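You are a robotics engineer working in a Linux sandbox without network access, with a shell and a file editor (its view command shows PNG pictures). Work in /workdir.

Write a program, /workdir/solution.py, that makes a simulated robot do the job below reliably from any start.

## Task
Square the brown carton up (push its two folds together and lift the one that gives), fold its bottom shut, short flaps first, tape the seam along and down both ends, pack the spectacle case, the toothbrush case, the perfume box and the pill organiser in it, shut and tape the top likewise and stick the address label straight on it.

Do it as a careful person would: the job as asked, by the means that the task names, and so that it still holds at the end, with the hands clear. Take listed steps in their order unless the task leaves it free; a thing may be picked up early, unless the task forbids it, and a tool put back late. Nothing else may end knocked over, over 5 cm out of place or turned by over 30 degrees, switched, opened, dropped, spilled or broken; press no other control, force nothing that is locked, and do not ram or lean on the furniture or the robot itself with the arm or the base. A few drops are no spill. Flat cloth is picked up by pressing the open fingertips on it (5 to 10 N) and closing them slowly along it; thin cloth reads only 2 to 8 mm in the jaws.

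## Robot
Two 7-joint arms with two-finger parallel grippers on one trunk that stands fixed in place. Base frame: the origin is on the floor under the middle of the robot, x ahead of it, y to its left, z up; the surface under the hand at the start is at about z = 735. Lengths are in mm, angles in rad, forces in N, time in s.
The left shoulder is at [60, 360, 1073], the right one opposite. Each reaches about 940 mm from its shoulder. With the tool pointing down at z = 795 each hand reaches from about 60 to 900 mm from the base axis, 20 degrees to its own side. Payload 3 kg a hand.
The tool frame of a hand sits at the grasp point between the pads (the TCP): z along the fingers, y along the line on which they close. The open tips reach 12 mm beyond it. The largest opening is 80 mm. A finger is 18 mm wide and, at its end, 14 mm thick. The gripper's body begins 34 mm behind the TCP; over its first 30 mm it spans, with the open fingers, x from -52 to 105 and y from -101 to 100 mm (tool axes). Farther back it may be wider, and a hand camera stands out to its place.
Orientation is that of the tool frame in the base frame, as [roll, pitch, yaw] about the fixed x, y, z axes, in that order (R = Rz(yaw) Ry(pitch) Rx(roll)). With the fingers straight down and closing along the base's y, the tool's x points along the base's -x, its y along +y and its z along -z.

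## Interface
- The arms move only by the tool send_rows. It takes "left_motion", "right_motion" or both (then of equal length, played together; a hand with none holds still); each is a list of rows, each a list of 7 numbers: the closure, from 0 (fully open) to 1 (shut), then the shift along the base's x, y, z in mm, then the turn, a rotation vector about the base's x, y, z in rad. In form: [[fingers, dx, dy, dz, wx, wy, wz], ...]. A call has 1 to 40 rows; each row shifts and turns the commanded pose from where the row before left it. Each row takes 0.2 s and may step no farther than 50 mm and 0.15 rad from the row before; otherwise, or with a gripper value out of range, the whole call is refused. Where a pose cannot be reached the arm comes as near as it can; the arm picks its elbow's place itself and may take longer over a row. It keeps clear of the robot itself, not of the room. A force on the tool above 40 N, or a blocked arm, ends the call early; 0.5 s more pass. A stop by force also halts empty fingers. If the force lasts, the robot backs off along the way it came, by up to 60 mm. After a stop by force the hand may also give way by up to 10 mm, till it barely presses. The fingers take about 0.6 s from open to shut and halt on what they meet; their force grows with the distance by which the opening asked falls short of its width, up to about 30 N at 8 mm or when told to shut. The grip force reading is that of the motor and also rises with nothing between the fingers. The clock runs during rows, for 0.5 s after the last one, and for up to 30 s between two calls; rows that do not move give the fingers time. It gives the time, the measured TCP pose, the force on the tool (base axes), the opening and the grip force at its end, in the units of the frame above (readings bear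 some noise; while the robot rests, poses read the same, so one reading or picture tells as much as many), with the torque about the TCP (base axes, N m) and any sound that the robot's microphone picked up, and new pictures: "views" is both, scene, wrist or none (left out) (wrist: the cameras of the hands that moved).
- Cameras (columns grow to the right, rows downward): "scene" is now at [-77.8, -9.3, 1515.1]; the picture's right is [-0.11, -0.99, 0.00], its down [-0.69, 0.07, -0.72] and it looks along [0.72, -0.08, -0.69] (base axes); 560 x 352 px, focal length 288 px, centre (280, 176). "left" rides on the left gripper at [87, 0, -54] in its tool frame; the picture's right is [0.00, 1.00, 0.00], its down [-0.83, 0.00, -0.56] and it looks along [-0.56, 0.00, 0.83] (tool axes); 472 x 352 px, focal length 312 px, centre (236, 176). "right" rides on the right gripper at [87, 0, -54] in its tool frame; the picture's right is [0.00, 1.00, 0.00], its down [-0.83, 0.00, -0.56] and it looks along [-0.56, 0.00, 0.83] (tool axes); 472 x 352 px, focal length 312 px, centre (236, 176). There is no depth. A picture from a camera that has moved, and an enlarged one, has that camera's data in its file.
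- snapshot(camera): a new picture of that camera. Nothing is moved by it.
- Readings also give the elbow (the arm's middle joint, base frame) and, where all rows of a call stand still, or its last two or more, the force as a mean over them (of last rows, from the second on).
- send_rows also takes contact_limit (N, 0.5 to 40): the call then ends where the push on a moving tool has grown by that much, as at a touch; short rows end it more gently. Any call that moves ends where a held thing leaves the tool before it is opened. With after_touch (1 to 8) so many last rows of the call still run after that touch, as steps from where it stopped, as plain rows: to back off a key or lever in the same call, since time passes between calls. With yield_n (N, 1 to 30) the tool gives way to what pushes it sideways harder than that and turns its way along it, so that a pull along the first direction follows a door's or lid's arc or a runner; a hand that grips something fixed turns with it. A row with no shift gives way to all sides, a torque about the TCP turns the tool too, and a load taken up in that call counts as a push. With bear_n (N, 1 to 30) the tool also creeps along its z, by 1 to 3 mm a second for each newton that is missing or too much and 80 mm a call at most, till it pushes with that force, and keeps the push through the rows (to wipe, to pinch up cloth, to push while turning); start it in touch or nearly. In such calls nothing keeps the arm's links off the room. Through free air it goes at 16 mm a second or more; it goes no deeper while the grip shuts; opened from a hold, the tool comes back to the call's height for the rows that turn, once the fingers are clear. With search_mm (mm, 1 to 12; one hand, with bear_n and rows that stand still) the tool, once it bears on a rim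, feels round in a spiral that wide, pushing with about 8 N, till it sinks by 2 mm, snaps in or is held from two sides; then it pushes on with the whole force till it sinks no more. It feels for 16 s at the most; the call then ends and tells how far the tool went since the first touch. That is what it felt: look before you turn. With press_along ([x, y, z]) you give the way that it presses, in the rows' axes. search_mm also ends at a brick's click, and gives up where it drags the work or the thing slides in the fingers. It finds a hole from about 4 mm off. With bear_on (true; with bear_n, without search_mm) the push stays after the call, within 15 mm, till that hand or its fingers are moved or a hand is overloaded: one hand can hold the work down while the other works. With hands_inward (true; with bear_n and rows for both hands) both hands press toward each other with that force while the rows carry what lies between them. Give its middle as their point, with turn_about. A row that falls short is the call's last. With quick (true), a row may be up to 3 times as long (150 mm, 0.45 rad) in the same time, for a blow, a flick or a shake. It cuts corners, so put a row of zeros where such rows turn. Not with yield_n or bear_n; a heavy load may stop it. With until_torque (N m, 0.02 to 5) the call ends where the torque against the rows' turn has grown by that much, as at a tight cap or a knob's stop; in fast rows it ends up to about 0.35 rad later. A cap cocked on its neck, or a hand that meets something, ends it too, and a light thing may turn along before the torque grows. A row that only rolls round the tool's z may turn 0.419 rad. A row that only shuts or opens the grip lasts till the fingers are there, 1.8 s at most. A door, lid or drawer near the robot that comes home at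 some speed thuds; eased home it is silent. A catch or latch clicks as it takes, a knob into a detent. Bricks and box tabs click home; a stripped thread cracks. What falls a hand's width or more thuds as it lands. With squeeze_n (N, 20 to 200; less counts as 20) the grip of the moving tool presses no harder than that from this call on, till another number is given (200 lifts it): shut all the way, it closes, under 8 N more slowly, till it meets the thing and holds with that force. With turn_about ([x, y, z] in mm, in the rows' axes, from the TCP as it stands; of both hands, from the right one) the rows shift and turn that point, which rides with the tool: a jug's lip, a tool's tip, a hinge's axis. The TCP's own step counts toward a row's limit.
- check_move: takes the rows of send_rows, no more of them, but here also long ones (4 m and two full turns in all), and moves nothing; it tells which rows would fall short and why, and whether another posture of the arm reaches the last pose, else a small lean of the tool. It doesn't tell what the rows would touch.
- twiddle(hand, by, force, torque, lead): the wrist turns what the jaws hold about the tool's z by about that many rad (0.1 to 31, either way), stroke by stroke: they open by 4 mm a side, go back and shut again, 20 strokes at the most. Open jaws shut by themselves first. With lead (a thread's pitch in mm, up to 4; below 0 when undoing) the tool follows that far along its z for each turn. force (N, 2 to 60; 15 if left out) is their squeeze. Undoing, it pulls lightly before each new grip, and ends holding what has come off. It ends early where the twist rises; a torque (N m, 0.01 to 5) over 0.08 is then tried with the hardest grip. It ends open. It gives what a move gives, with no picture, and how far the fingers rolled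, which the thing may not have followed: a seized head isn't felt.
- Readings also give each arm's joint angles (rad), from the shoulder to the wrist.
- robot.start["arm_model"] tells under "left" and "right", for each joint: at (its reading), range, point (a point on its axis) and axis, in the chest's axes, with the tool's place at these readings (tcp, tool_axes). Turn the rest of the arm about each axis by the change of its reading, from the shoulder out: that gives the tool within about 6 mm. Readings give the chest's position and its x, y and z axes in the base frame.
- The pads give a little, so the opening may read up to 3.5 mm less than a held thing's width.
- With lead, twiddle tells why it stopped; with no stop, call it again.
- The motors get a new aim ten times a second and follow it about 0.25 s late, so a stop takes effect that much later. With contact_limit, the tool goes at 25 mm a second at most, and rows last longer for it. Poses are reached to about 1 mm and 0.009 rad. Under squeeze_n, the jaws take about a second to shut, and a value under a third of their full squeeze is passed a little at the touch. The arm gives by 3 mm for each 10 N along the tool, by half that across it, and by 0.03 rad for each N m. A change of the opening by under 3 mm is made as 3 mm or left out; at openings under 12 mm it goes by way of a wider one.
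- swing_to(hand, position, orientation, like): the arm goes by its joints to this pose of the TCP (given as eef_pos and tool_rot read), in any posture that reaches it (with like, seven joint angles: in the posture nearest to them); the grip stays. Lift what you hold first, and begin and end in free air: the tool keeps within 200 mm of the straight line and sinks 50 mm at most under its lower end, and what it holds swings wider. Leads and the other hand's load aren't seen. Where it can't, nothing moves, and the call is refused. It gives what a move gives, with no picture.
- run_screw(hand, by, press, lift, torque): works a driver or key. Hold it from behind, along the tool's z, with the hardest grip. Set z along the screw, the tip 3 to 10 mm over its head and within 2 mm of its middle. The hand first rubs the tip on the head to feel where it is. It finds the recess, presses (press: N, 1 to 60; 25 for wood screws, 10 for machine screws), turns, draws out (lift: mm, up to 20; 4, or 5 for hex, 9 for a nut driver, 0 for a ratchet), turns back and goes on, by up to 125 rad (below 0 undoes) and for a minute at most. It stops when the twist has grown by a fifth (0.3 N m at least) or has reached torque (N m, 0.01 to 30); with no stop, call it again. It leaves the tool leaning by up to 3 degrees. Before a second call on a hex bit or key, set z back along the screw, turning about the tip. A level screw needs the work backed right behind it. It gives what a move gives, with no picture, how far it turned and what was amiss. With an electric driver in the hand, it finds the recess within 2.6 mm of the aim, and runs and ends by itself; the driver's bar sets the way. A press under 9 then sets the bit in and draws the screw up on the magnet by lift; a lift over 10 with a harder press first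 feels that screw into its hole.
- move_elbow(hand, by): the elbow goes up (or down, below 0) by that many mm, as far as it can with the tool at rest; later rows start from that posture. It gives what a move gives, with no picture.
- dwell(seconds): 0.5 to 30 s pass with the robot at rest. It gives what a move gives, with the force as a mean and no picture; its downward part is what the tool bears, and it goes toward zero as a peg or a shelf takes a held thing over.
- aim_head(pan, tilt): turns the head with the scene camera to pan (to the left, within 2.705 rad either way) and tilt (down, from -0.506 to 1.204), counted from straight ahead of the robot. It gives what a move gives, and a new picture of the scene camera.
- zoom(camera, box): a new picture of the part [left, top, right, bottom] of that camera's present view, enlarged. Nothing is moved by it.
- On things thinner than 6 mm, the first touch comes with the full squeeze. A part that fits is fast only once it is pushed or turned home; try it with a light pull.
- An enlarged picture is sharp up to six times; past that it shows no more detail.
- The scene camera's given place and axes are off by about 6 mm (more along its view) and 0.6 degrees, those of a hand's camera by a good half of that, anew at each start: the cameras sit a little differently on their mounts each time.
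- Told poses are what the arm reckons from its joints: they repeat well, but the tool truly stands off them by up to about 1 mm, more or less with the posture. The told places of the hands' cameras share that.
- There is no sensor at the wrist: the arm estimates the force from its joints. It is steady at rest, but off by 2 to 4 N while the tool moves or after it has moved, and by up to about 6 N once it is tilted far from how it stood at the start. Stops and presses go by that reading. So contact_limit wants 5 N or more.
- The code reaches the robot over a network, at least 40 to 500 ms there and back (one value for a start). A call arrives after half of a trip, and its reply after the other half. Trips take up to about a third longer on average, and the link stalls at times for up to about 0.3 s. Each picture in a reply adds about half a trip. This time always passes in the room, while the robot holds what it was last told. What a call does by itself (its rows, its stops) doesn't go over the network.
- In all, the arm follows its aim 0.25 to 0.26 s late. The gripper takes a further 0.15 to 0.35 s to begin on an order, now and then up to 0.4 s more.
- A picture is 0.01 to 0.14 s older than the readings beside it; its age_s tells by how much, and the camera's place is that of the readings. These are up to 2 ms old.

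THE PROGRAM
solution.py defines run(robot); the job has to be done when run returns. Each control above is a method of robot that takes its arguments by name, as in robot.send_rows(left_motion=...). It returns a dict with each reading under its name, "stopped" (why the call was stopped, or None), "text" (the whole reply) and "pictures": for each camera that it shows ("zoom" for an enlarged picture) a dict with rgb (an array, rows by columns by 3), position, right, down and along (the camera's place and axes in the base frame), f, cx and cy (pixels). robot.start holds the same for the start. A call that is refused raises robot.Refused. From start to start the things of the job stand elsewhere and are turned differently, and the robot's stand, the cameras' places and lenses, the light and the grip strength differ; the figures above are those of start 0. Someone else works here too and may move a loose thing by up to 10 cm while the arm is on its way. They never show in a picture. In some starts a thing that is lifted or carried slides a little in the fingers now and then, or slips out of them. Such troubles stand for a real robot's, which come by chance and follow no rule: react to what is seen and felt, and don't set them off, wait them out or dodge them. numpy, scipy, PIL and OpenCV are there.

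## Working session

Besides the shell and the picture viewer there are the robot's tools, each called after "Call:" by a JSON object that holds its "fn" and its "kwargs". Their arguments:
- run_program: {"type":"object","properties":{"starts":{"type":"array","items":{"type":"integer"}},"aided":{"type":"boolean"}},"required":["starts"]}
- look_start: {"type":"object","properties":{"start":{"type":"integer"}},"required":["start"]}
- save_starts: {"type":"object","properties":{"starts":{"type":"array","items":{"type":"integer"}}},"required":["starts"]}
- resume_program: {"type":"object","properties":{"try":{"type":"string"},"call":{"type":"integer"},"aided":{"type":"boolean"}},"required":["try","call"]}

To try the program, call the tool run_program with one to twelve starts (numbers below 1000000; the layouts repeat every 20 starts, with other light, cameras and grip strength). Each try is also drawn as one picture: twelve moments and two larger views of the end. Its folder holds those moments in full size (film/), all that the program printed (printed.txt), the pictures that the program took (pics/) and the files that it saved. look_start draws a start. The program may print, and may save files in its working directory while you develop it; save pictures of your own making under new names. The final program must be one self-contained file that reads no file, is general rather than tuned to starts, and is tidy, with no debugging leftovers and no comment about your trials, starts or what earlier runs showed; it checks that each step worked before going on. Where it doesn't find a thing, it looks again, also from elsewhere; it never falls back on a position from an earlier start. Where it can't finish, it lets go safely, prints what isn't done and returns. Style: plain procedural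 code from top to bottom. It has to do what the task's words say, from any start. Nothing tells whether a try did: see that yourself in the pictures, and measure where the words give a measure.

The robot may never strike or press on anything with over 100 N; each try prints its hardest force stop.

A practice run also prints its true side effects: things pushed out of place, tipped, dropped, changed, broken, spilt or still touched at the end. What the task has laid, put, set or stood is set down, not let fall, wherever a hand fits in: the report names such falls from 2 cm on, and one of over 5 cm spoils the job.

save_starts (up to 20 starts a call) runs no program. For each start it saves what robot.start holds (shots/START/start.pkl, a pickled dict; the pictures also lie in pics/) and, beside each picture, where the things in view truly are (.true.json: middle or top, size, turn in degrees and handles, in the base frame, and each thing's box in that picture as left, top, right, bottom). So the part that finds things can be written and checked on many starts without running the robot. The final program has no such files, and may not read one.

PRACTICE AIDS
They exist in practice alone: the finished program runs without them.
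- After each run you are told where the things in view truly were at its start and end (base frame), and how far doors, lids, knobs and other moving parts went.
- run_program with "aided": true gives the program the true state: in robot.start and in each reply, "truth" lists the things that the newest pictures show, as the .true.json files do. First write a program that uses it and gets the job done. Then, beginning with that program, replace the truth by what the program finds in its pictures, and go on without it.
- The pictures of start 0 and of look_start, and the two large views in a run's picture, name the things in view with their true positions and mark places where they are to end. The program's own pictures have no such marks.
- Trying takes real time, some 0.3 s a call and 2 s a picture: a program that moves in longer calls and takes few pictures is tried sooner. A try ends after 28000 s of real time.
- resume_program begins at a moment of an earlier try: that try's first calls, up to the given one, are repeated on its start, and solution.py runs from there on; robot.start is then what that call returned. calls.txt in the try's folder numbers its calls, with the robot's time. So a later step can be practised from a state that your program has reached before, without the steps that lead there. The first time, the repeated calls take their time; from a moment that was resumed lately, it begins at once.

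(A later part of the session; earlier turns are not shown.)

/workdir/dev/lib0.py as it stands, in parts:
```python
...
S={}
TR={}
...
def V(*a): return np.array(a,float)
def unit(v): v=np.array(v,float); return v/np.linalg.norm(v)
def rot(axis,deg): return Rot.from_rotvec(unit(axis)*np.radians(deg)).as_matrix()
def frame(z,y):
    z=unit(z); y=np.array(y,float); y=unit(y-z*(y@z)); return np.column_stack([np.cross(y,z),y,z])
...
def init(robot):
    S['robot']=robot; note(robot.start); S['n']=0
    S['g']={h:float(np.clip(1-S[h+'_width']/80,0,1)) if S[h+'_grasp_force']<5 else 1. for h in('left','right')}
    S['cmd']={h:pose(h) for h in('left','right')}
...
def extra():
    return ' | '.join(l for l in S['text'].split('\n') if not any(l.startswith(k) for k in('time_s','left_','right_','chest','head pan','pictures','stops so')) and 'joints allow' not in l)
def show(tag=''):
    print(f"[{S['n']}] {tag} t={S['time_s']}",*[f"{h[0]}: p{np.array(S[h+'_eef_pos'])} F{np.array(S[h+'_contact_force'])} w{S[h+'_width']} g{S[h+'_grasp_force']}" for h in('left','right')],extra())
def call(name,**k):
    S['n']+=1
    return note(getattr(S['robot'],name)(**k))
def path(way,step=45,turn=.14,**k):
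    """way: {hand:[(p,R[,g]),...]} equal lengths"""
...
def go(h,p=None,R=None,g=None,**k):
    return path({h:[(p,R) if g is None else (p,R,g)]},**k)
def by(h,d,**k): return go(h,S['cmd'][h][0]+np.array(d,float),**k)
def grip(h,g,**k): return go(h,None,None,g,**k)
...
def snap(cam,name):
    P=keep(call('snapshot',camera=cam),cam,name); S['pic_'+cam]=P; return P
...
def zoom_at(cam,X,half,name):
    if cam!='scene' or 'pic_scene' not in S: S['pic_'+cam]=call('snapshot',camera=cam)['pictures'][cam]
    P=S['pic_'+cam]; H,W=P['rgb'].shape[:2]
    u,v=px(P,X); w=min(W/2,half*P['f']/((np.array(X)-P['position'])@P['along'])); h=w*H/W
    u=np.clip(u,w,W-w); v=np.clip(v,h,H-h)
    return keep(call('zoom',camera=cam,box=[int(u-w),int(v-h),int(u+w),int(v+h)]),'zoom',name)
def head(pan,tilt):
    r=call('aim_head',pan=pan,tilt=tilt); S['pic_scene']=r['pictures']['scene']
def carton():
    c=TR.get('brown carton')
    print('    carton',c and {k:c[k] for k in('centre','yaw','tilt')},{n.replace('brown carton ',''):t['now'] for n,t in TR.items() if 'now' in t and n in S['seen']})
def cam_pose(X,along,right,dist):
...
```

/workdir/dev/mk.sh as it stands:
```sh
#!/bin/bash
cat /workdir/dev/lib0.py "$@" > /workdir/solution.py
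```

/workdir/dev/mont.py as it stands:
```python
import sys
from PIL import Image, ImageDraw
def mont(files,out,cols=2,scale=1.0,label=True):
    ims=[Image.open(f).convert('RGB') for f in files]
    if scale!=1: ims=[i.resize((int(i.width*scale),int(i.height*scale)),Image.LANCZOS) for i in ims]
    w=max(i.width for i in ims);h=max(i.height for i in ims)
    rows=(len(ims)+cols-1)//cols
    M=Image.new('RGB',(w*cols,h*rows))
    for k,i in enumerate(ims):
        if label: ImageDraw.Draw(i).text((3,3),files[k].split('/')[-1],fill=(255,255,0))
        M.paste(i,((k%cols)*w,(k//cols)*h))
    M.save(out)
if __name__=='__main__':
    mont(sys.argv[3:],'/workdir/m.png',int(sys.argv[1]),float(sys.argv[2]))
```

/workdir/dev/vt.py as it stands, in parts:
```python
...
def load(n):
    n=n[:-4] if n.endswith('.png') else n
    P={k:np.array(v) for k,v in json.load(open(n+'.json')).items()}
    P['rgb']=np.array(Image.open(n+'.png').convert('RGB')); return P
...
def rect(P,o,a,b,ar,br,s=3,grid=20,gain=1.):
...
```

View /workdir/m.png

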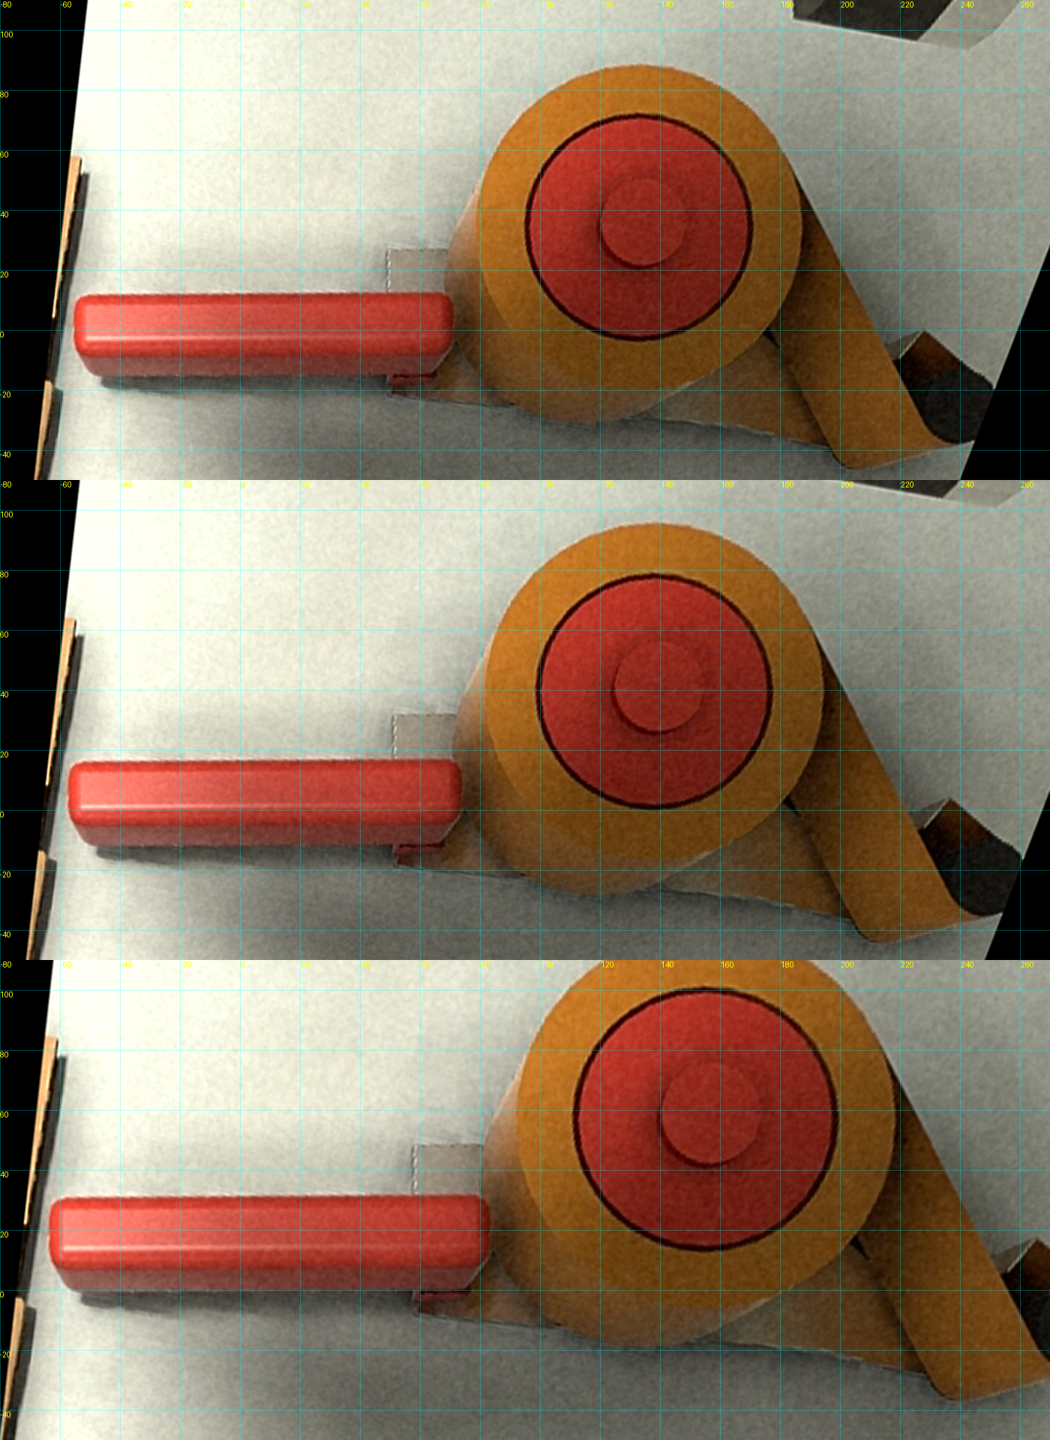

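```bash
cd /workdir; cat > dev/e2.py <<'E'
def run(robot):
    init(robot)
    path({'left':[(V(480,330,1080),D)],'right':[(V(480,-300,1080),D)]})
    head(0,.5)
    P=S['pic_scene']
    X=V(560,60,1150); a=unit(X-P['position'])
    # side view: tool y along the view, then face view
    up=unit(np.cross(a,V(0,1,0))); up=up*np.sign(up[2])
    R=frame(-up,V(0,1,0))
    go('left',X,R); show(); zoom_at('scene',X+up*70,220,'h_face')
    R2=rot(up,-90)@R
    go('left',X,R2); show(); zoom_at('scene',X+up*70,220,'h_side'); zoom_at('scene',X+up*20,110,'h_sidez')
    print(S['text'])
    grip('left',1); zoom_at('scene',X+up*20,110,'h_sidez2')
    go('left',X,rot(up,-180)@R); show(); zoom_at('scene',X+up*70,220,'h_back'); zoom_at('scene',X+up*20,110,'h_backz')
    print(S['text'])
    go('left',X,R2)
    go('left',V(480,330,1080),D)
    head(-1.0,.4); snap('scene','right')
    head(1.0,.6); snap('scene','left')
    r=call('check_move',left_motion=[[0,0,0,-200,0,0,0],[0,400,0,0,0,0,0]]); print({k:v for k,v in r.items()})
E
dev/mk.sh dev/e2.py
```

```text
(no output)
```

Call:
{"fn": "run_program", "kwargs": {"starts": [16]}}

```text
start 16: the program ran to its end; ended at 26 s after 19 calls; force stops 0; side effects: none; picture: runs/005_start16/film.png
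truly, at the start (base frame, mm): brown carton middle [737.0, 53.0, 737.0], turned -90.0 degrees; spectacle case middle [622.0, 313.0, 752.0], turned -88.0 degrees; brown carton inside top [692.0, 53.0, 823.0], turned -90.0 degrees; toothbrush case middle [692.0, -372.0, 748.0], turned -92.0 degrees; perfume box middle [729.0, 304.0, 753.0], turned 129.0 degrees; pill organiser middle [603.0, -428.0, 746.0], turned 126.0 degrees; address label middle [837.0, 313.0, 810.0], turned -90.0 degrees; brown carton back bottom flap middle [643.0, -117.0, 747.0], turned to 0.0 degrees (shut 90.0, open 0.0); brown carton back wall middle [737.0, -117.0, 747.0], turned to 178.0 degrees (shut 90.0, open 0.0); brown carton back top flap middle [831.0, -117.0, 747.0], turned to 0.0 degrees (shut 90.0, open 0.0); brown carton left bottom flap middle [647.0, 88.0, 744.0], turned to 0.0 degrees (shut 90.0, open 0.0); brown carton front bottom flap middle [643.0, 53.0, 737.0], turned to 0.0 degrees (shut 90.0, open 0.0); red tape gun middle [846.0, -396.0, 764.0], turned -80.0 degrees; brown carton left wall middle [737.0, 88.0, 744.0], turned to 2.0 degrees (shut 90.0, open 0.0); label feeder middle [863.0, 313.0, 772.0], turned -90.0 degrees
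truly, at the end (base frame, mm): brown carton middle [737.0, 53.0, 737.0], turned -90.0 degrees; spectacle case middle [622.0, 313.0, 752.0], turned -88.0 degrees; brown carton inside top [692.0, 53.0, 823.0], turned -90.0 degrees; toothbrush case middle [692.0, -372.0, 748.0], turned -92.0 degrees; perfume box middle [729.0, 304.0, 753.0], turned 129.0 degrees; pill organiser middle [603.0, -428.0, 746.0], turned 126.0 degrees; address label middle [837.0, 313.0, 810.0], turned -90.0 degrees; brown carton right bottom flap middle [647.0, -152.0, 740.0], turned to -0.0 degrees (shut 90.0, open 0.0); brown carton back bottom flap middle [643.0, -117.0, 747.0], turned to 0.0 degrees (shut 90.0, open 0.0); brown carton left bottom flap middle [647.0, 88.0, 744.0], turned to 0.0 degrees (shut 90.0, open 0.0)
truly, parts that move: brown carton back bottom flap turns from 90 (shut) to 0 (open) degrees: 0 at the start, 0 to 0 on the way, 0 at the end; brown carton back wall turns from 90 (shut) to 0 (open) degrees: 178 at the start, 178 to 178 on the way, 178 at the end; brown carton back top flap turns from 90 (shut) to 0 (open) degrees: 0 at the start, 0 to 0 on the way, 0 at the end; brown carton left bottom flap turns from 90 (shut) to 0 (open) degrees: 0 at the start, 0 to 0 on the way, 0 at the end; brown carton front bottom flap turns from 90 (shut) to 0 (open) degrees: 0 at the start, 0 to 0 on the way, 0 at the end; brown carton left wall turns from 90 (shut) to 0 (open) degrees: 2 at the start, 2 to 2 on the way, 2 at the end; brown carton right bottom flap turns from 90 (shut) to 0 (open) degrees: -0 at the start, -0 to -0 on the way, -0 at the end
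[3]  t=5.7 l: p[ 559.6   60.8 1151. ] F[-0.3 -2.1  1.1] w80.0 g0.2 r: p[ 480.3 -300.1 1079.9] F[-2.  -0.9  0.5] w80.0 g0.0 
[5]  t=9.6 l: p[ 559.7   60.  1150.4] F[-1.8 -1.6  0.4] w80.0 g0.0 r: p[ 480.2 -300.2 1080. ] F[-1.1 -0.2 -0.2] w80.0 g0.0 
6.64 times; it has an f, cx and cy of its own
[10]  t=15.0 l: p[ 559.3   59.8 1150.5] F[-1.2 -2.2 -0.7] w0.0 g16.5 r: p[ 480.2 -300.2 1079.9] F[ 1.3 -0.2  0.6] w80.0 g0.0 
6.64 times; it has an f, cx and cy of its own
{'stopped': None, 'text': 'left hand would fall short: row 2 (row 2: the arm is stretched; short by 13.0 mm and 0.0 rad; no clear posture reaches the last pose from here; it does with the tool turned by [0.0, -0.524, 0.0] rad about the base axes)', 'left hand would fall short': 'row 2 (row 2: the arm is stretched; short by 13.0 mm and 0.0 rad; no clear posture reaches the last pose from here; it does with the tool turned by [0.0, -0.524, 0.0] rad about the base axes)', 'pictures': {}}
```

```bash
cd /workdir/runs/005_start16; python3 - <<'E'
import sys; sys.path.insert(0,'/workdir/dev')
from vt import *
P=load('h_side'); X=np.array([560,60,1150.]); a=X-P['position']; a/=np.linalg.norm(a)
up=np.cross(a,[0,1,0]); up/=np.linalg.norm(up); up*=np.sign(up[2]); r=np.cross(a,up)
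ims=[rect(load(n),X,r,up,(-150,150),(-30,200),s=2.5,gain=1.6) for n in ('h_face','h_side','h_back')]+[rect(load('h_sidez2'),X,r,up,(-60,110),(-25,85),s=4.4,grid=10,gain=1.8)]
M=Image.new('RGB',(1500,1150+352))
for i,m in enumerate(ims): M.paste(m,(i%2*750,i//2*575))
M.paste(Image.open('left.png'),(0,1150));M.paste(Image.open('right.png'),(750,1150))
M.save('/workdir/m.png')
E
```

```text
(no output)
```

View /workdir/m.png

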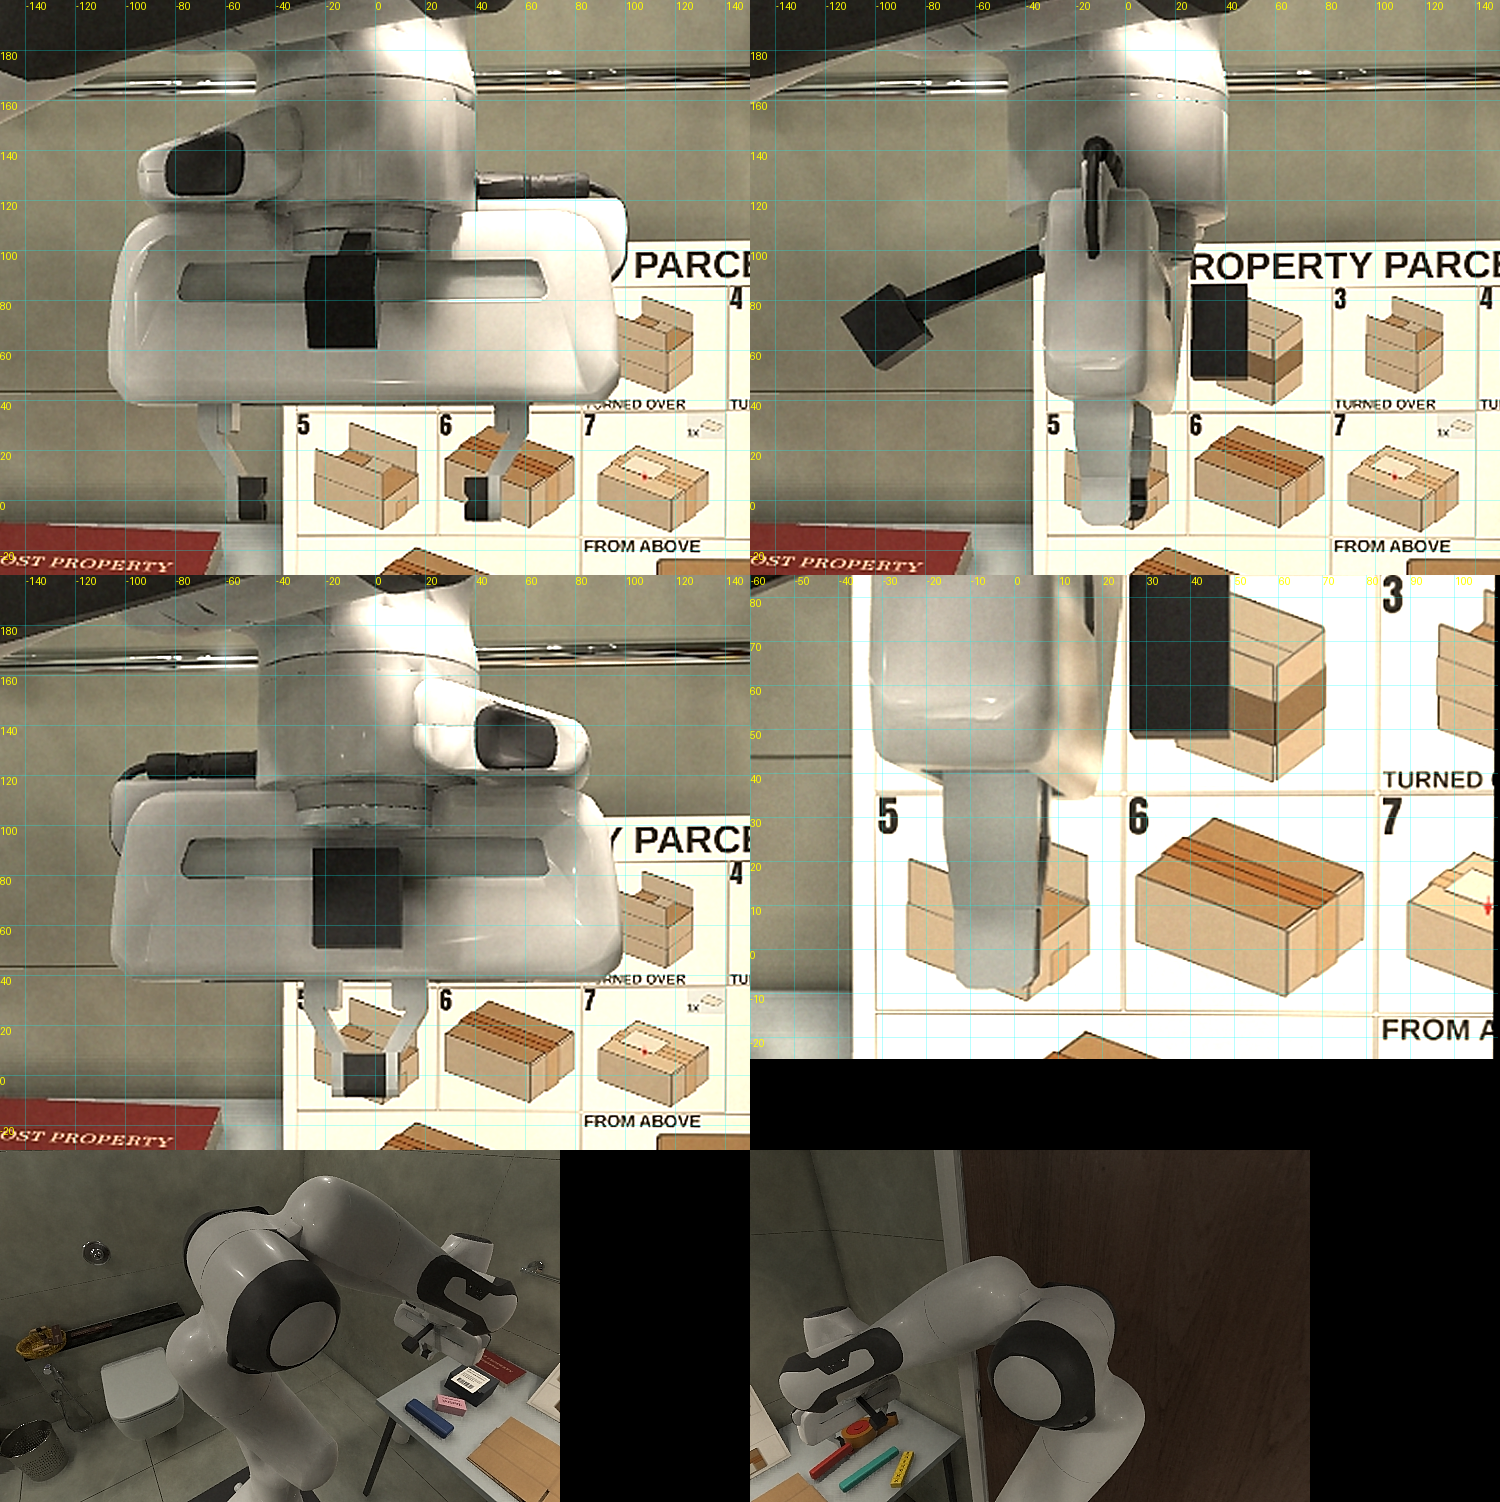

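```bash
cd /workdir; cat > dev/e3.py <<'E'
def run(robot):
    init(robot)
    head(0,.72)
    RL=rot([0,1,0],-12)@frame([0,0,-1],[1,0,0]); RR=rot([0,1,0],-12)@frame([0,0,-1],[-1,0,0])
    path({'left':[(V(735,195,850),RL,1)],'right':[(V(735,-259,850),RR,1)]}); show()
    path({'left':[(V(735,195,760),RL,1)],'right':[(V(735,-259,760),RR,1)]}); show()
    by('left',[0,0,-25],contact_limit=6,step=2); show('touch'); by('left',[0,0,2.5]); show()
    by('right',[0,0,-25],contact_limit=6,step=2); show('touch'); by('right',[0,0,2.5]); show()
    zl=S['cmd']['left'][0][2]; zr=S['cmd']['right'][0][2]
    zoom_at('scene',[737,-30,800],350,'a0'); carton()
    for k in range(8):
        path({'left':[(V(735,189-k,zl),RL)],'right':[(V(735,-253+k,zr),RR)]},views='scene'); show(); carton()
    snap('right','r0')
    y0=-246
    for th in [5,10,15,20,30,40,50,60,70,80,90]:
        t=np.radians(th)
        go('right',V(735,y0+170*(1-np.cos(t)),zr+max(0,170*np.sin(t)-10*min(1,th/30))),RR,step=8,views='scene'); show(th); carton()
        if th in(10,30,60,90): zoom_at('scene',[737,-30,800],350,'a%d'%th)
    by('right',[0,-40,0],step=5,views='scene'); show('rel'); carton()
    for k in range(3):
        call('dwell',seconds=2); snap('scene','x'); carton()
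    zoom_at('scene',[737,-30,800],350,'b')
E
dev/mk.sh dev/e3.py
```

```text
(no output)
```

Call:
{"fn": "run_program", "kwargs": {"starts": [16], "aided": true}}

```text
start 16: the program ran to its end; ended at 43 s after 40 calls; force stops 0; side effects: none; picture: runs/006_start16/film.png
truly, at the start (base frame, mm): brown carton middle [737.0, 53.0, 737.0], turned -90.0 degrees; spectacle case middle [622.0, 313.0, 752.0], turned -88.0 degrees; brown carton inside top [692.0, 53.0, 823.0], turned -90.0 degrees; toothbrush case middle [692.0, -372.0, 748.0], turned -92.0 degrees; perfume box middle [729.0, 304.0, 753.0], turned 129.0 degrees; pill organiser middle [603.0, -428.0, 746.0], turned 126.0 degrees; address label middle [837.0, 313.0, 810.0], turned -90.0 degrees; brown carton back bottom flap middle [643.0, -117.0, 747.0], turned to 0.0 degrees (shut 90.0, open 0.0); brown carton back wall middle [737.0, -117.0, 747.0], turned to 178.0 degrees (shut 90.0, open 0.0); brown carton back top flap middle [831.0, -117.0, 747.0], turned to 0.0 degrees (shut 90.0, open 0.0); brown carton left bottom flap middle [647.0, 88.0, 744.0], turned to 0.0 degrees (shut 90.0, open 0.0); brown carton front bottom flap middle [643.0, 53.0, 737.0], turned to 0.0 degrees (shut 90.0, open 0.0); red tape gun middle [846.0, -396.0, 764.0], turned -80.0 degrees; brown carton left wall middle [737.0, 88.0, 744.0], turned to 2.0 degrees (shut 90.0, open 0.0); label feeder middle [863.0, 313.0, 772.0], turned -90.0 degrees
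truly, at the end (base frame, mm): brown carton middle [737.0, 53.0, 737.0], turned -90.0 degrees; spectacle case middle [622.0, 313.0, 752.0], turned -88.0 degrees; brown carton inside top [692.0, 53.0, 823.0], turned -90.0 degrees; toothbrush case middle [692.0, -372.0, 748.0], turned -92.0 degrees; perfume box middle [729.0, 304.0, 753.0], turned 129.0 degrees; pill organiser middle [603.0, -428.0, 746.0], turned 126.0 degrees; address label middle [837.0, 313.0, 810.0], turned -90.0 degrees; brown carton left wall middle [737.0, 88.0, 744.0], turned to 2.0 degrees (shut 90.0, open 0.0); brown carton left bottom flap middle [647.0, 88.0, 744.0], turned to 0.0 degrees (shut 90.0, open 0.0); brown carton left top flap middle [827.0, 88.0, 744.0], turned to 0.0 degrees (shut 90.0, open 0.0); brown carton front bottom flap middle [643.0, 53.0, 737.0], turned to 0.0 degrees (shut 90.0, open 0.0); brown carton front top flap middle [831.0, 53.0, 737.0], turned to 0.0 degrees (shut 90.0, open 0.0); brown carton back wall middle [737.0, -117.0, 747.0], turned to 178.0 degrees (shut 90.0, open 0.0); label feeder middle [863.0, 313.0, 772.0], turned -90.0 degrees; brown carton back bottom flap middle [643.0, -117.0, 747.0], turned to 0.0 degrees (shut 90.0, open 0.0); brown carton back top flap middle [831.0, -117.0, 747.0], turned to 0.0 degrees (shut 90.0, open 0.0)
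truly, parts that move: brown carton back bottom flap turns from 90 (shut) to 0 (open) degrees: 0 at the start, 0 to 0 on the way, 0 at the end; brown carton back wall turns from 90 (shut) to 0 (open) degrees: 178 at the start, 178 to 178 on the way, 178 at the end; brown carton back top flap turns from 90 (shut) to 0 (open) degrees: 0 at the start, 0 to 0 on the way, 0 at the end; brown carton left bottom flap turns from 90 (shut) to 0 (open) degrees: 0 at the start, 0 to 0 on the way, 0 at the end; brown carton front bottom flap turns from 90 (shut) to 0 (open) degrees: 0 at the start, 0 to 0 on the way, 0 at the end; brown carton left wall turns from 90 (shut) to 0 (open) degrees: 2 at the start, 2 to 2 on the way, 2 at the end; brown carton left top flap turns from 90 (shut) to 0 (open) degrees: 0 at the start, 0 to 0 on the way, 0 at the end; brown carton front top flap turns from 90 (shut) to 0 (open) degrees: 0 at the start, 0 to 0 on the way, 0 at the end
': [737.0, 53.0, 737.0], 'yaw': -90.0, 'tilt': 0} {'back bottom flap': 0.0, 'back wall': 178.0, 'left bottom flap': 0.0, 'front bottom flap': 0.0, 'left wall': 2.0, 'left top flap': 0.0, 'front top flap': 0.0, 'right bottom flap': -0.0, 'right wall': 2.0}
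[29] 70 t=29.6 l: p[734.4 181.7 752.8] F[1.1 1.  0.3] w0.0 g16.2 r: p[ 734.6 -133.8  901.7] F[-1.1 -1.5 -0.4] w0.0 g16.9 
    carton {'centre': [737.0, 53.0, 737.0], 'yaw': -90.0, 'tilt': 0} {'back bottom flap': 0.0, 'back wall': 178.0, 'back top flap': 0.0, 'left bottom flap': 0.0, 'front bottom flap': 0.0, 'left wall': 2.0, 'left top flap': 0.0, 'front top flap': 0.0, 'right wall': 2.0}
[30] 80 t=31.0 l: p[734.4 181.7 752.8] F[1.1 1.1 0.4] w0.0 g16.5 r: p[ 734.4 -105.4  908.4] F[-0.2 -0.8  0.2] w0.0 g16.1 
    carton {'centre': [737.0, 53.0, 737.0], 'yaw': -90.0, 'tilt': 0} {'back bottom flap': 0.0, 'back wall': 178.0, 'left bottom flap': 0.0, 'front bottom flap': 0.0, 'left wall': 2.0, 'left top flap': 0.0, 'front top flap': 0.0, 'right wall': 2.0}
[31] 90 t=32.4 l: p[734.4 181.7 752.8] F[1.2 1.  0.4] w0.0 g16.4 r: p[734.8 -76.1 911.5] F[-1.4 -4.2 -0.3] w0.0 g16.3 
    carton {'centre': [737.0, 53.0, 737.0], 'yaw': -90.0, 'tilt': 0} {'back bottom flap': 0.0, 'back wall': 178.0, 'left bottom flap': 0.0, 'front bottom flap': 0.0, 'left wall': 2.0, 'left top flap': 0.0, 'front top flap': 0.0, 'right wall': 2.0}
[33] rel t=34.9 l: p[734.4 181.7 752.8] F[1.  1.1 0.3] w0.0 g16.1 r: p[ 734.7 -116.3  911.1] F[-0.3  0.6 -0.6] w0.0 g16.0 
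    carton {'centre': [737.0, 53.0, 737.0], 'yaw': -90.0, 'tilt': 0} {'back bottom flap': 0.0, 'back wall': 178.0, 'left bottom flap': 0.0, 'front bottom flap': 0.0, 'left wall': 2.0, 'left top flap': 0.0, 'front top flap': 0.0, 'right wall': 2.0}
    carton {'centre': [737.0, 53.0, 737.0], 'yaw': -90.0, 'tilt': 0} {'back bottom flap': 0.0, 'back wall': 178.0, 'left bottom flap': 0.0, 'front bottom flap': 0.0, 'left wall': 2.0, 'left top flap': 0.0, 'front top flap': 0.0, 'right wall': 2.0}
    carton {'centre': [737.0, 53.0, 737.0], 'yaw': -90.0, 'tilt': 0} {'back bottom flap': 0.0, 'back wall': 178.0, 'left bottom flap': 0.0, 'front bottom flap': 0.0, 'left wall': 2.0, 'left top flap': 0.0, 'front top flap': 0.0, 'right wall': 2.0}
    carton {'centre': [737.0, 53.0, 737.0], 'yaw': -90.0, 'tilt': 0} {'back bottom flap': 0.0, 'back wall': 178.0, 'left bottom flap': 0.0, 'front bottom flap': 0.0, 'left wall': 2.0, 'left top flap': 0.0, 'front top flap': 0.0, 'right wall': 2.0}
```

```bash
cd /workdir/runs/006_start16; grep '^\[' printed.txt | head -16
```

```text
[2]  t=4.1 l: p[735.1 196.  850.1] F[-0.6  1.3  1.1] w0.0 g16.4 r: p[ 734.5 -258.5  851. ] F[-0.5 -0.9  0.6] w0.0 g16.2 
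[3]  t=5.2 l: p[734.6 195.9 759.4] F[ 0.1 -0.7 -0.1] w0.0 g16.1 r: p[ 734.4 -259.4  759.2] F[ 0.  -1.3 -1. ] w0.0 g16.7 
[4] touch t=7.2 l: p[735.5 195.6 750.3] F[-0.5 -0.4  0.6] w0.0 g16.3 r: p[ 734.5 -259.4  759.6] F[-0.7 -0.6 -1.1] w0.0 g16.6 stopped in row 7 (left hand): the force on the tool changed by as much as was asked; the commanded pose now lies on the row's line, as far along as the tool got
[5]  t=8.0 l: p[734.9 195.7 752.8] F[-0.5 -0.8 -0.4] w0.0 g16.4 r: p[ 734.5 -259.4  759.6] F[-0.7 -0.6 -1.3] w0.0 g16.8 
[6] touch t=10.0 l: p[734.9 195.7 752.8] F[-0.6 -0.6 -0.5] w0.0 g16.5 r: p[ 734.8 -259.8  749.3] F[-0.4 -1.   1.9] w0.0 g16.5 stopped in row 7 (right hand): the force on the tool changed by as much as was asked; the commanded pose now lies on the row's line, as far along as the tool got
[7]  t=10.8 l: p[734.9 195.7 752.7] F[-0.5 -0.5 -0.3] w0.0 g16.8 r: p[ 735.  -259.7  751.7] F[-0.3 -0.8  0.7] w0.0 g16.5 
[9]  t=11.8 l: p[734.5 188.8 753.1] F[ 0.6 -0.9  0. ] w0.0 g16.2 r: p[ 735.  -252.8  751.6] F[-0.6 -3.1  0.3] w0.0 g16.6 
[10]  t=12.6 l: p[734.4 187.7 752.7] F[ 0.6 -0.5 -0.2] w0.0 g16.0 r: p[ 734.9 -251.8  751.5] F[-0.7 -2.6 -0.3] w0.0 g16.9 
[11]  t=13.4 l: p[734.4 186.6 753. ] F[ 0.5 -0.1  0.3] w0.0 g16.6 r: p[ 734.9 -250.8  751.4] F[-0.9 -2.1  1. ] w0.0 g16.3 
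[12]  t=14.2 l: p[734.4 185.7 752.8] F[0.8 0.2 0.6] w0.0 g16.3 r: p[ 734.8 -250.   751.4] F[-0.2 -1.5  1.7] w0.0 g16.9 
[13]  t=15.0 l: p[734.5 184.5 752.8] F[1.3 0.6 0.3] w0.0 g16.6 r: p[ 734.8 -248.7  751.7] F[ 0.  -1.9  1. ] w0.0 g16.4 
[14]  t=15.9 l: p[734.3 183.7 752.7] F[0.9 0.8 0.4] w0.0 g16.5 r: p[ 734.8 -247.5  751.8] F[ 0.1 -2.   0.1] w0.0 g16.5 
[15]  t=16.7 l: p[734.3 182.5 752.7] F[0.9 1.5 0.8] w0.0 g16.4 r: p[ 734.8 -246.7  751.7] F[ 0.5 -2.1 -0.7] w0.0 g16.4 
[16]  t=17.5 l: p[734.4 181.5 752.8] F[0.8 1.1 0.8] w0.0 g16.1 r: p[ 734.6 -245.5  751.6] F[-0.8 -2.8 -0.6] w0.0 g16.5 
[18] 5 t=18.8 l: p[734.4 181.7 752.8] F[0.9 1.2 0.7] w0.0 g16.5 r: p[ 734.8 -245.1  764.7] F[-1.   0.5 -0.4] w0.0 g16.9 
[19] 10 t=19.8 l: p[734.4 181.7 752.8] F[0.9 1.1 0.7] w0.0 g16.8 r: p[ 734.5 -243.1  777.7] F[-0.8 -0.6 -0.7] w0.0 g16.4 
```

```bash
cd /workdir; python3 - <<'E'
s=open('dev/lib0.py').read()
s=s.replace("S={}\n","S={}\nimport builtins\ndef print(*a):\n    with open('log.txt','a') as f: builtins.print(*a,file=f)\n",1)
s=s.replace("""    print('    carton',c and {k:c[k] for k in('centre','yaw','tilt')},{n.replace('brown carton ',''):t['now'] for n,t in TR.items() if 'now' in t and n in S['seen']})""",
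"""    print('    C',c and [c[k] for k in('centre','yaw','tilt')],'' if 'brown carton' in S['seen'] else '(old)',' '.join(''.join(w[0] for w in n.split()[2:]).replace('f','F',1 if 'front' in n else 0).rstrip('f')+'=%d'%t['now'] for n,t in sorted(TR.items()) if 'now' in t and n in S['seen']))""")
s=s.replace("and 'joints allow' not in l)","and 'joints allow' not in l).replace('the force on the tool changed by as much as was asked; the commanded pose now lies on the row\\'s line, as far along as the tool got','TOUCH')")
open('dev/lib0.py','w').write(s)
s=open('dev/e3.py').read()
s=s.replace("2.5]","1.5]").replace("for k in range(8):","for k in range(6,14):").replace("y0=-246","y0=-240")
open('dev/e3.py','w').write(s)
E
dev/mk.sh dev/e3.py
```

```text
(no output)
```

Call:
{"fn": "run_program", "kwargs": {"starts": [16], "aided": true}}

```text
start 16: the program ran to its end; ended at 45 s after 40 calls; force stops 5, the hardest at 46 N; side effects: none; picture: runs/007_start16/film.png
truly, at the start (base frame, mm): brown carton middle [737.0, 53.0, 737.0], turned -90.0 degrees; spectacle case middle [622.0, 313.0, 752.0], turned -88.0 degrees; brown carton inside top [692.0, 53.0, 823.0], turned -90.0 degrees; toothbrush case middle [692.0, -372.0, 748.0], turned -92.0 degrees; perfume box middle [729.0, 304.0, 753.0], turned 129.0 degrees; pill organiser middle [603.0, -428.0, 746.0], turned 126.0 degrees; address label middle [837.0, 313.0, 810.0], turned -90.0 degrees; brown carton back bottom flap middle [643.0, -117.0, 747.0], turned to 0.0 degrees (shut 90.0, open 0.0); brown carton back wall middle [737.0, -117.0, 747.0], turned to 178.0 degrees (shut 90.0, open 0.0); brown carton back top flap middle [831.0, -117.0, 747.0], turned to 0.0 degrees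 (shut 90.0, open 0.0); brown carton left bottom flap middle [647.0, 88.0, 744.0], turned to 0.0 degrees (shut 90.0, open 0.0); brown carton front bottom flap middle [643.0, 53.0, 737.0], turned to 0.0 degrees (shut 90.0, open 0.0); red tape gun middle [846.0, -396.0, 764.0], turned -80.0 degrees; brown carton left wall middle [737.0, 88.0, 744.0], turned to 2.0 degrees (shut 90.0, open 0.0); label feeder middle [863.0, 313.0, 772.0], turned -90.0 degrees
truly, at the end (base frame, mm): brown carton middle [743.0, 117.0, 737.0], turned -89.0 degrees; spectacle case middle [619.0, 331.0, 752.0], turned -86.0 degrees; brown carton inside top [699.0, 116.0, 823.0], turned -89.0 degrees; toothbrush case middle [692.0, -372.0, 748.0], turned -92.0 degrees; perfume box middle [729.0, 309.0, 753.0], turned 130.0 degrees; pill organiser middle [603.0, -428.0, 746.0], turned 126.0 degrees; address label middle [837.0, 321.0, 810.0], turned -93.0 degrees; brown carton left wall middle [743.0, 152.0, 744.0], turned to 2.0 degrees (shut 90.0, open 0.0); brown carton left bottom flap middle [653.0, 150.0, 743.0], turned to 0.3 degrees (shut 90.0, open 0.0); brown carton left top flap middle [832.0, 153.0, 743.0], turned to 0.3 degrees (shut 90.0, open 0.0); label feeder middle [863.0, 320.0, 772.0], turned -93.0 degrees; brown carton front bottom flap middle [649.0, 115.0, 737.0], turned to 0.0 degrees (shut 90.0, open 0.0); brown carton front top flap middle [837.0, 118.0, 737.0], turned to 0.0 degrees (shut 90.0, open 0.0); brown carton right wall middle [747.0, -89.0, 740.0], turned to 2.0 degrees (shut 90.0, open 0.0); brown carton back wall middle [747.0, -53.0, 747.0], turned to 178.0 degrees (shut 90.0, open 0.0); brown carton right bottom flap middle [657.0, -90.0, 740.0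], turned to -0.0 degrees (shut 90.0, open 0.0)
truly, parts that move: brown carton back bottom flap turns from 90 (shut) to 0 (open) degrees: 0 at the start, 0 to 0 on the way, 0 at the end; brown carton back wall turns from 90 (shut) to 0 (open) degrees: 178 at the start, 177.5 to 178 on the way, 178 at the end; brown carton back top flap turns from 90 (shut) to 0 (open) degrees: 0 at the start, 0 to 0 on the way, 0 at the end; brown carton left bottom flap turns from 90 (shut) to 0 (open) degrees: 0 at the start, 0 to 0.3 on the way, 0.3 at the end; brown carton front bottom flap turns from 90 (shut) to 0 (open) degrees: 0 at the start, 0 to 0 on the way, 0 at the end; brown carton left wall turns from 90 (shut) to 0 (open) degrees: 2 at the start, 2 to 2.6 on the way, 2 at the end; brown carton left top flap turns from 90 (shut) to 0 (open) degrees: 0 at the start, 0 to 0.3 on the way, 0.3 at the end; brown carton front top flap turns from 90 (shut) to 0 (open) degrees: 0 at the start, 0 to 0 on the way, 0 at the end
```

```bash
cd /workdir; cat > dev/last.sh <<'E'
#!/bin/bash
ls -d /workdir/runs/* | sort -t/ -k4 -n | tail -1
E
chmod +x dev/last.sh; cd $(dev/last.sh); tail -n +7 log.txt; python3 ../../dev/mont.py 3 1 a0.png a10.png a30.png a60.png a90.png b.png
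```

```text
    C [[737.0, 53.0, 737.0], -90.0, 0]  bb=0 bt=0 bw=178 Fb=0 Ft=0 lb=0 lt=0 lw=2 rb=0
[9]  t=11.8 l: p[734.5 182.4 751.9] F[ 0.8 -0.5 -0.2] w0.0 g16.5 r: p[ 735.3 -247.4  751.1] F[-0.8 -3.1  0.3] w0.0 g16.3 
    C [[737.0, 53.0, 737.0], -90.0, 0]  bb=0 bt=0 bw=178 Fb=0 Ft=0 lb=0 lt=0 lw=2 rb=0
[10]  t=12.6 l: p[734.6 181.9 751.9] F[ 0.8 -0.6 -0.1] w0.0 g16.3 r: p[ 734.9 -245.9  751.1] F[-2.1 -2.9 -0.3] w0.0 g16.9 
    C [[737.0, 53.0, 737.0], -90.0, 0]  bb=0 bt=0 bw=178 Fb=0 Ft=0 lb=0 lt=0 lw=2 rb=0
[11]  t=13.4 l: p[734.7 181.5 752. ] F[0.8 1.1 0.1] w0.0 g16.6 r: p[ 734.9 -245.4  751. ] F[-1.9 -3.9  0.8] w0.0 g16.0 
    C [[737.0, 53.0, 737.0], -90.0, 0]  bb=0 bt=0 bw=178 Fb=0 Ft=0 lb=0 lt=0 lw=2 rb=0
[12]  t=14.2 l: p[734.7 181.4 752. ] F[0.6 2.4 0.3] w0.0 g16.7 r: p[ 734.9 -245.4  751. ] F[-2.1 -5.1  0.8] w0.0 g16.2 
    C [[737.0, 53.0, 737.0], -90.0, 0]  bb=0 bt=0 bw=178 Fb=0 Ft=0 lb=0 lt=0 lw=2 rb=0
[13]  t=15.0 l: p[734.7 181.4 751.9] F[0.6 4.3 0.5] w0.0 g17.3 r: p[ 735.1 -245.2  751.1] F[-2.1 -6.7  0.9] w0.0 g16.7 
    C [[737.0, 53.0, 737.0], -90.0, 0]  bb=0 bt=0 bw=178 Fb=0 Ft=0 lb=0 lt=0 lw=2 rb=0
[14]  t=15.9 l: p[734.9 181.1 751.9] F[0.5 5.7 0.7] w0.0 g17.0 r: p[ 735.2 -245.2  751.1] F[-2.2 -8.4  1.1] w0.0 g16.5 
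    C [[737.0, 53.0, 737.0], -90.0, 0]  bb=0 bt=0 bw=178 Fb=0 Ft=0 lb=0 lt=0 lw=2 rb=0
[15]  t=16.7 l: p[735.1 181.  751.9] F[0.2 7.3 1.1] w0.0 g15.9 r: p[ 735.3 -245.2  751.1] F[ -2.  -10.    1.3] w0.0 g16.8 
    C [[737.0, 53.0, 737.0], -90.0, 0]  bb=0 bt=0 bw=178 Fb=0 Ft=0 lb=0 lt=0 lw=2 rb=0
[16]  t=17.5 l: p[735.4 180.9 751.9] F[0.  9.  1.3] w0.0 g16.2 r: p[ 735.6 -245.3  751.1] F[ -2.2 -11.7   1.5] w0.0 g16.8 
    C [[738.0, 53.0, 737.0], -90.0, 0]  bb=0 bt=0 bw=178 Fb=0 Ft=0 lb=0 lt=0 lw=2 rb=0
[18] 5 t=18.8 l: p[735.6 181.5 751.8] F[0.  9.7 1. ] w0.0 g16.0 r: p[ 734.5 -244.8  763.2] F[-0.7 -9.5 -1.4] w0.0 g16.9 
    C [[738.0, 53.0, 740.0], -90.0, 2]  bb=0 bw=178 Fb=0 lb=0 lt=0 lw=2 rb=0 rt=0 rw=2
[19] 10 t=19.8 l: p[735.7 181.9 751.8] F[ 0.1 10.7  1.1] w0.0 g16.5 r: p[ 735.1 -243.5  776.2] F[ -1.2 -11.7  -0.9] w0.0 g16.6 
    C [[738.0, 54.0, 744.0], -90.0, 4]  bb=0 bw=178 Fb=0 lb=0 lt=0 lw=2 rb=0 rt=0 rw=2
[21] 15 t=21.0 l: p[735.8 182.4 751.9] F[ 0.7 11.4  0.7] w0.0 g16.8 r: p[ 735.2 -241.7  790. ] F[  0.  -13.   -0.8] w0.0 g16.3 
    C [[738.0, 55.0, 748.0], -90.0, 5]  bb=0 bw=178 Fb=0 lb=0 lt=0 lw=2 rb=0 rt=0 rw=2
[22] 20 t=22.0 l: p[735.9 183.5 751.7] F[ 0.3 13.3  1.1] w0.0 g16.5 r: p[ 735.9 -238.9  802.6] F[ -0.6 -16.8  -0.1] w0.0 g16.8 
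    C [[738.0, 56.0, 752.0], -90.0, 7]  bb=0 bw=178 Fb=0 lb=0 lt=0 lw=2 rb=0 rt=0 rw=2
[23] 30 t=23.4 l: p[736.3 188.1 751.9] F[-0.2 19.9  1.8] w0.0 g16.7 r: p[ 736.  -230.5  826.8] F[ -0.1 -25.1   2.3] w0.0 g16.8 
    C [[739.0, 62.0, 759.0], -90.0, 11]  bb=0 bw=177 Fb=0 lb=0 lt=0 lw=2 rb=0 rt=0 rw=2
[25] 40 t=25.1 l: p[737.1 192.8 751.8] F[ 1.1 27.8  1. ] w0.0 g16.8 r: p[ 737.9 -219.5  854.2] F[ -0.8 -34.3   5.6] w0.0 g16.7 
    C [[740.0, 68.0, 767.0], -90.0, 15]  bw=177 Fb=0 Ft=0 lb=0 lt=0 lw=2 rb=0 rt=0 rw=2
[26] 50 t=26.2 l: p[737.  195.9 751.8] F[ 0.2  3.1 -0.5] w0.0 g17.0 r: p[ 738.4 -215.8  861.1] F[-0.6 -5.5  1.6] w9.9 g0.0 stopped in row 3 (right hand): the force on the tool passed its limit at 43 N (the readings are from after the stop); the commanded pose is now the measured one
    C [[739.0, 71.0, 767.0], -90.0, 15]  bw=177 Fb=0 Ft=0 lb=0 lt=0 lw=2 rb=0 rt=0 rw=2
[27] 60 t=28.5 l: p[739.  214.8 751.4] F[0.1 2.7 0.1] w0.0 g15.9 r: p[ 739.9 -188.5  888.3] F[-0.5 -4.   0.5] w0.0 g0.1 stopped in row 9 (right hand): the force on the tool passed its limit at 44 N (the readings are from after the stop); the commanded pose is now the measured one
    C [[741.0, 92.0, 776.0], -90.0, 19]  bw=177 Fb=0 Ft=0 lb=0 lt=0 lw=2 rb=0 rt=0 rw=2
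[29] 70 t=30.7 l: p[740.3 233.  751.5] F[-1.1  4.6  1.1] w0.0 g16.5 r: p[ 741.1 -163.4  903.3] F[-1.5 -5.3  2.8] w0.0 g0.0 stopped in row 8 (right hand): the force on the tool passed its limit at 46 N (the readings are from after the stop); the commanded pose is now the measured one
    C [[743.0, 112.0, 781.0], -90.0, 22]  bw=177 Fb=0 lb=0 lt=0 lw=2 rb=0 rt=0 rw=2
[30] 80 t=32.5 l: p[739.8 241.8 752.2] F[0.9 8.3 0.7] w0.0 g16.1 r: p[ 743.4 -150.4  913.3] F[-1.9 -5.9  0.9] w0.0 g0.0 stopped in row 6 (right hand): the force on the tool passed its limit at 42 N (the readings are from after the stop); the commanded pose is now the measured one
    C [[743.0, 122.0, 784.0], -89.0, 23]  bw=177 Fb=0 lb=0 lt=0 lw=2 rb=0 rt=0 rw=2
[31] 90 t=34.2 l: p[739.3 249.7 752.4] F[-0.4  7.4  2.3] w0.0 g16.3 r: p[ 745.5 -138.9  919.6] F[-1.3 -5.3  2.3] w0.0 g0.1 stopped in row 6 (right hand): the force on the tool passed its limit at 44 N (the readings are from after the stop); the commanded pose is now the measured one
    C [[743.0, 132.0, 786.0], -89.0, 24]  bw=177 Fb=0 lb=0 lt=0 lw=2 rb=0 rt=0 rw=2
[33] rel t=36.6 l: p[738.7 248.1 752.1] F[-0.4  1.1  0.7] w0.0 g17.2 r: p[ 745.5 -178.9  919.5] F[0.2 1.  1.5] w0.0 g0.1 
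    C [[743.0, 117.0, 737.0], -89.0, 0]  bw=178 Fb=0 Ft=0 lb=0 lt=0 lw=2 rb=0 rw=2
    C [[743.0, 117.0, 737.0], -89.0, 0]  bw=178 Fb=0 Ft=0 lb=0 lt=0 lw=2 rb=0 rw=2
    C [[743.0, 117.0, 737.0], -89.0, 0]  bw=178 Fb=0 Ft=0 lb=0 lt=0 lw=2 rb=0 rw=2
    C [[743.0, 117.0, 737.0], -89.0, 0]  bw=178 Fb=0 Ft=0 lb=0 lt=0 lw=2 rb=0 rw=2
```

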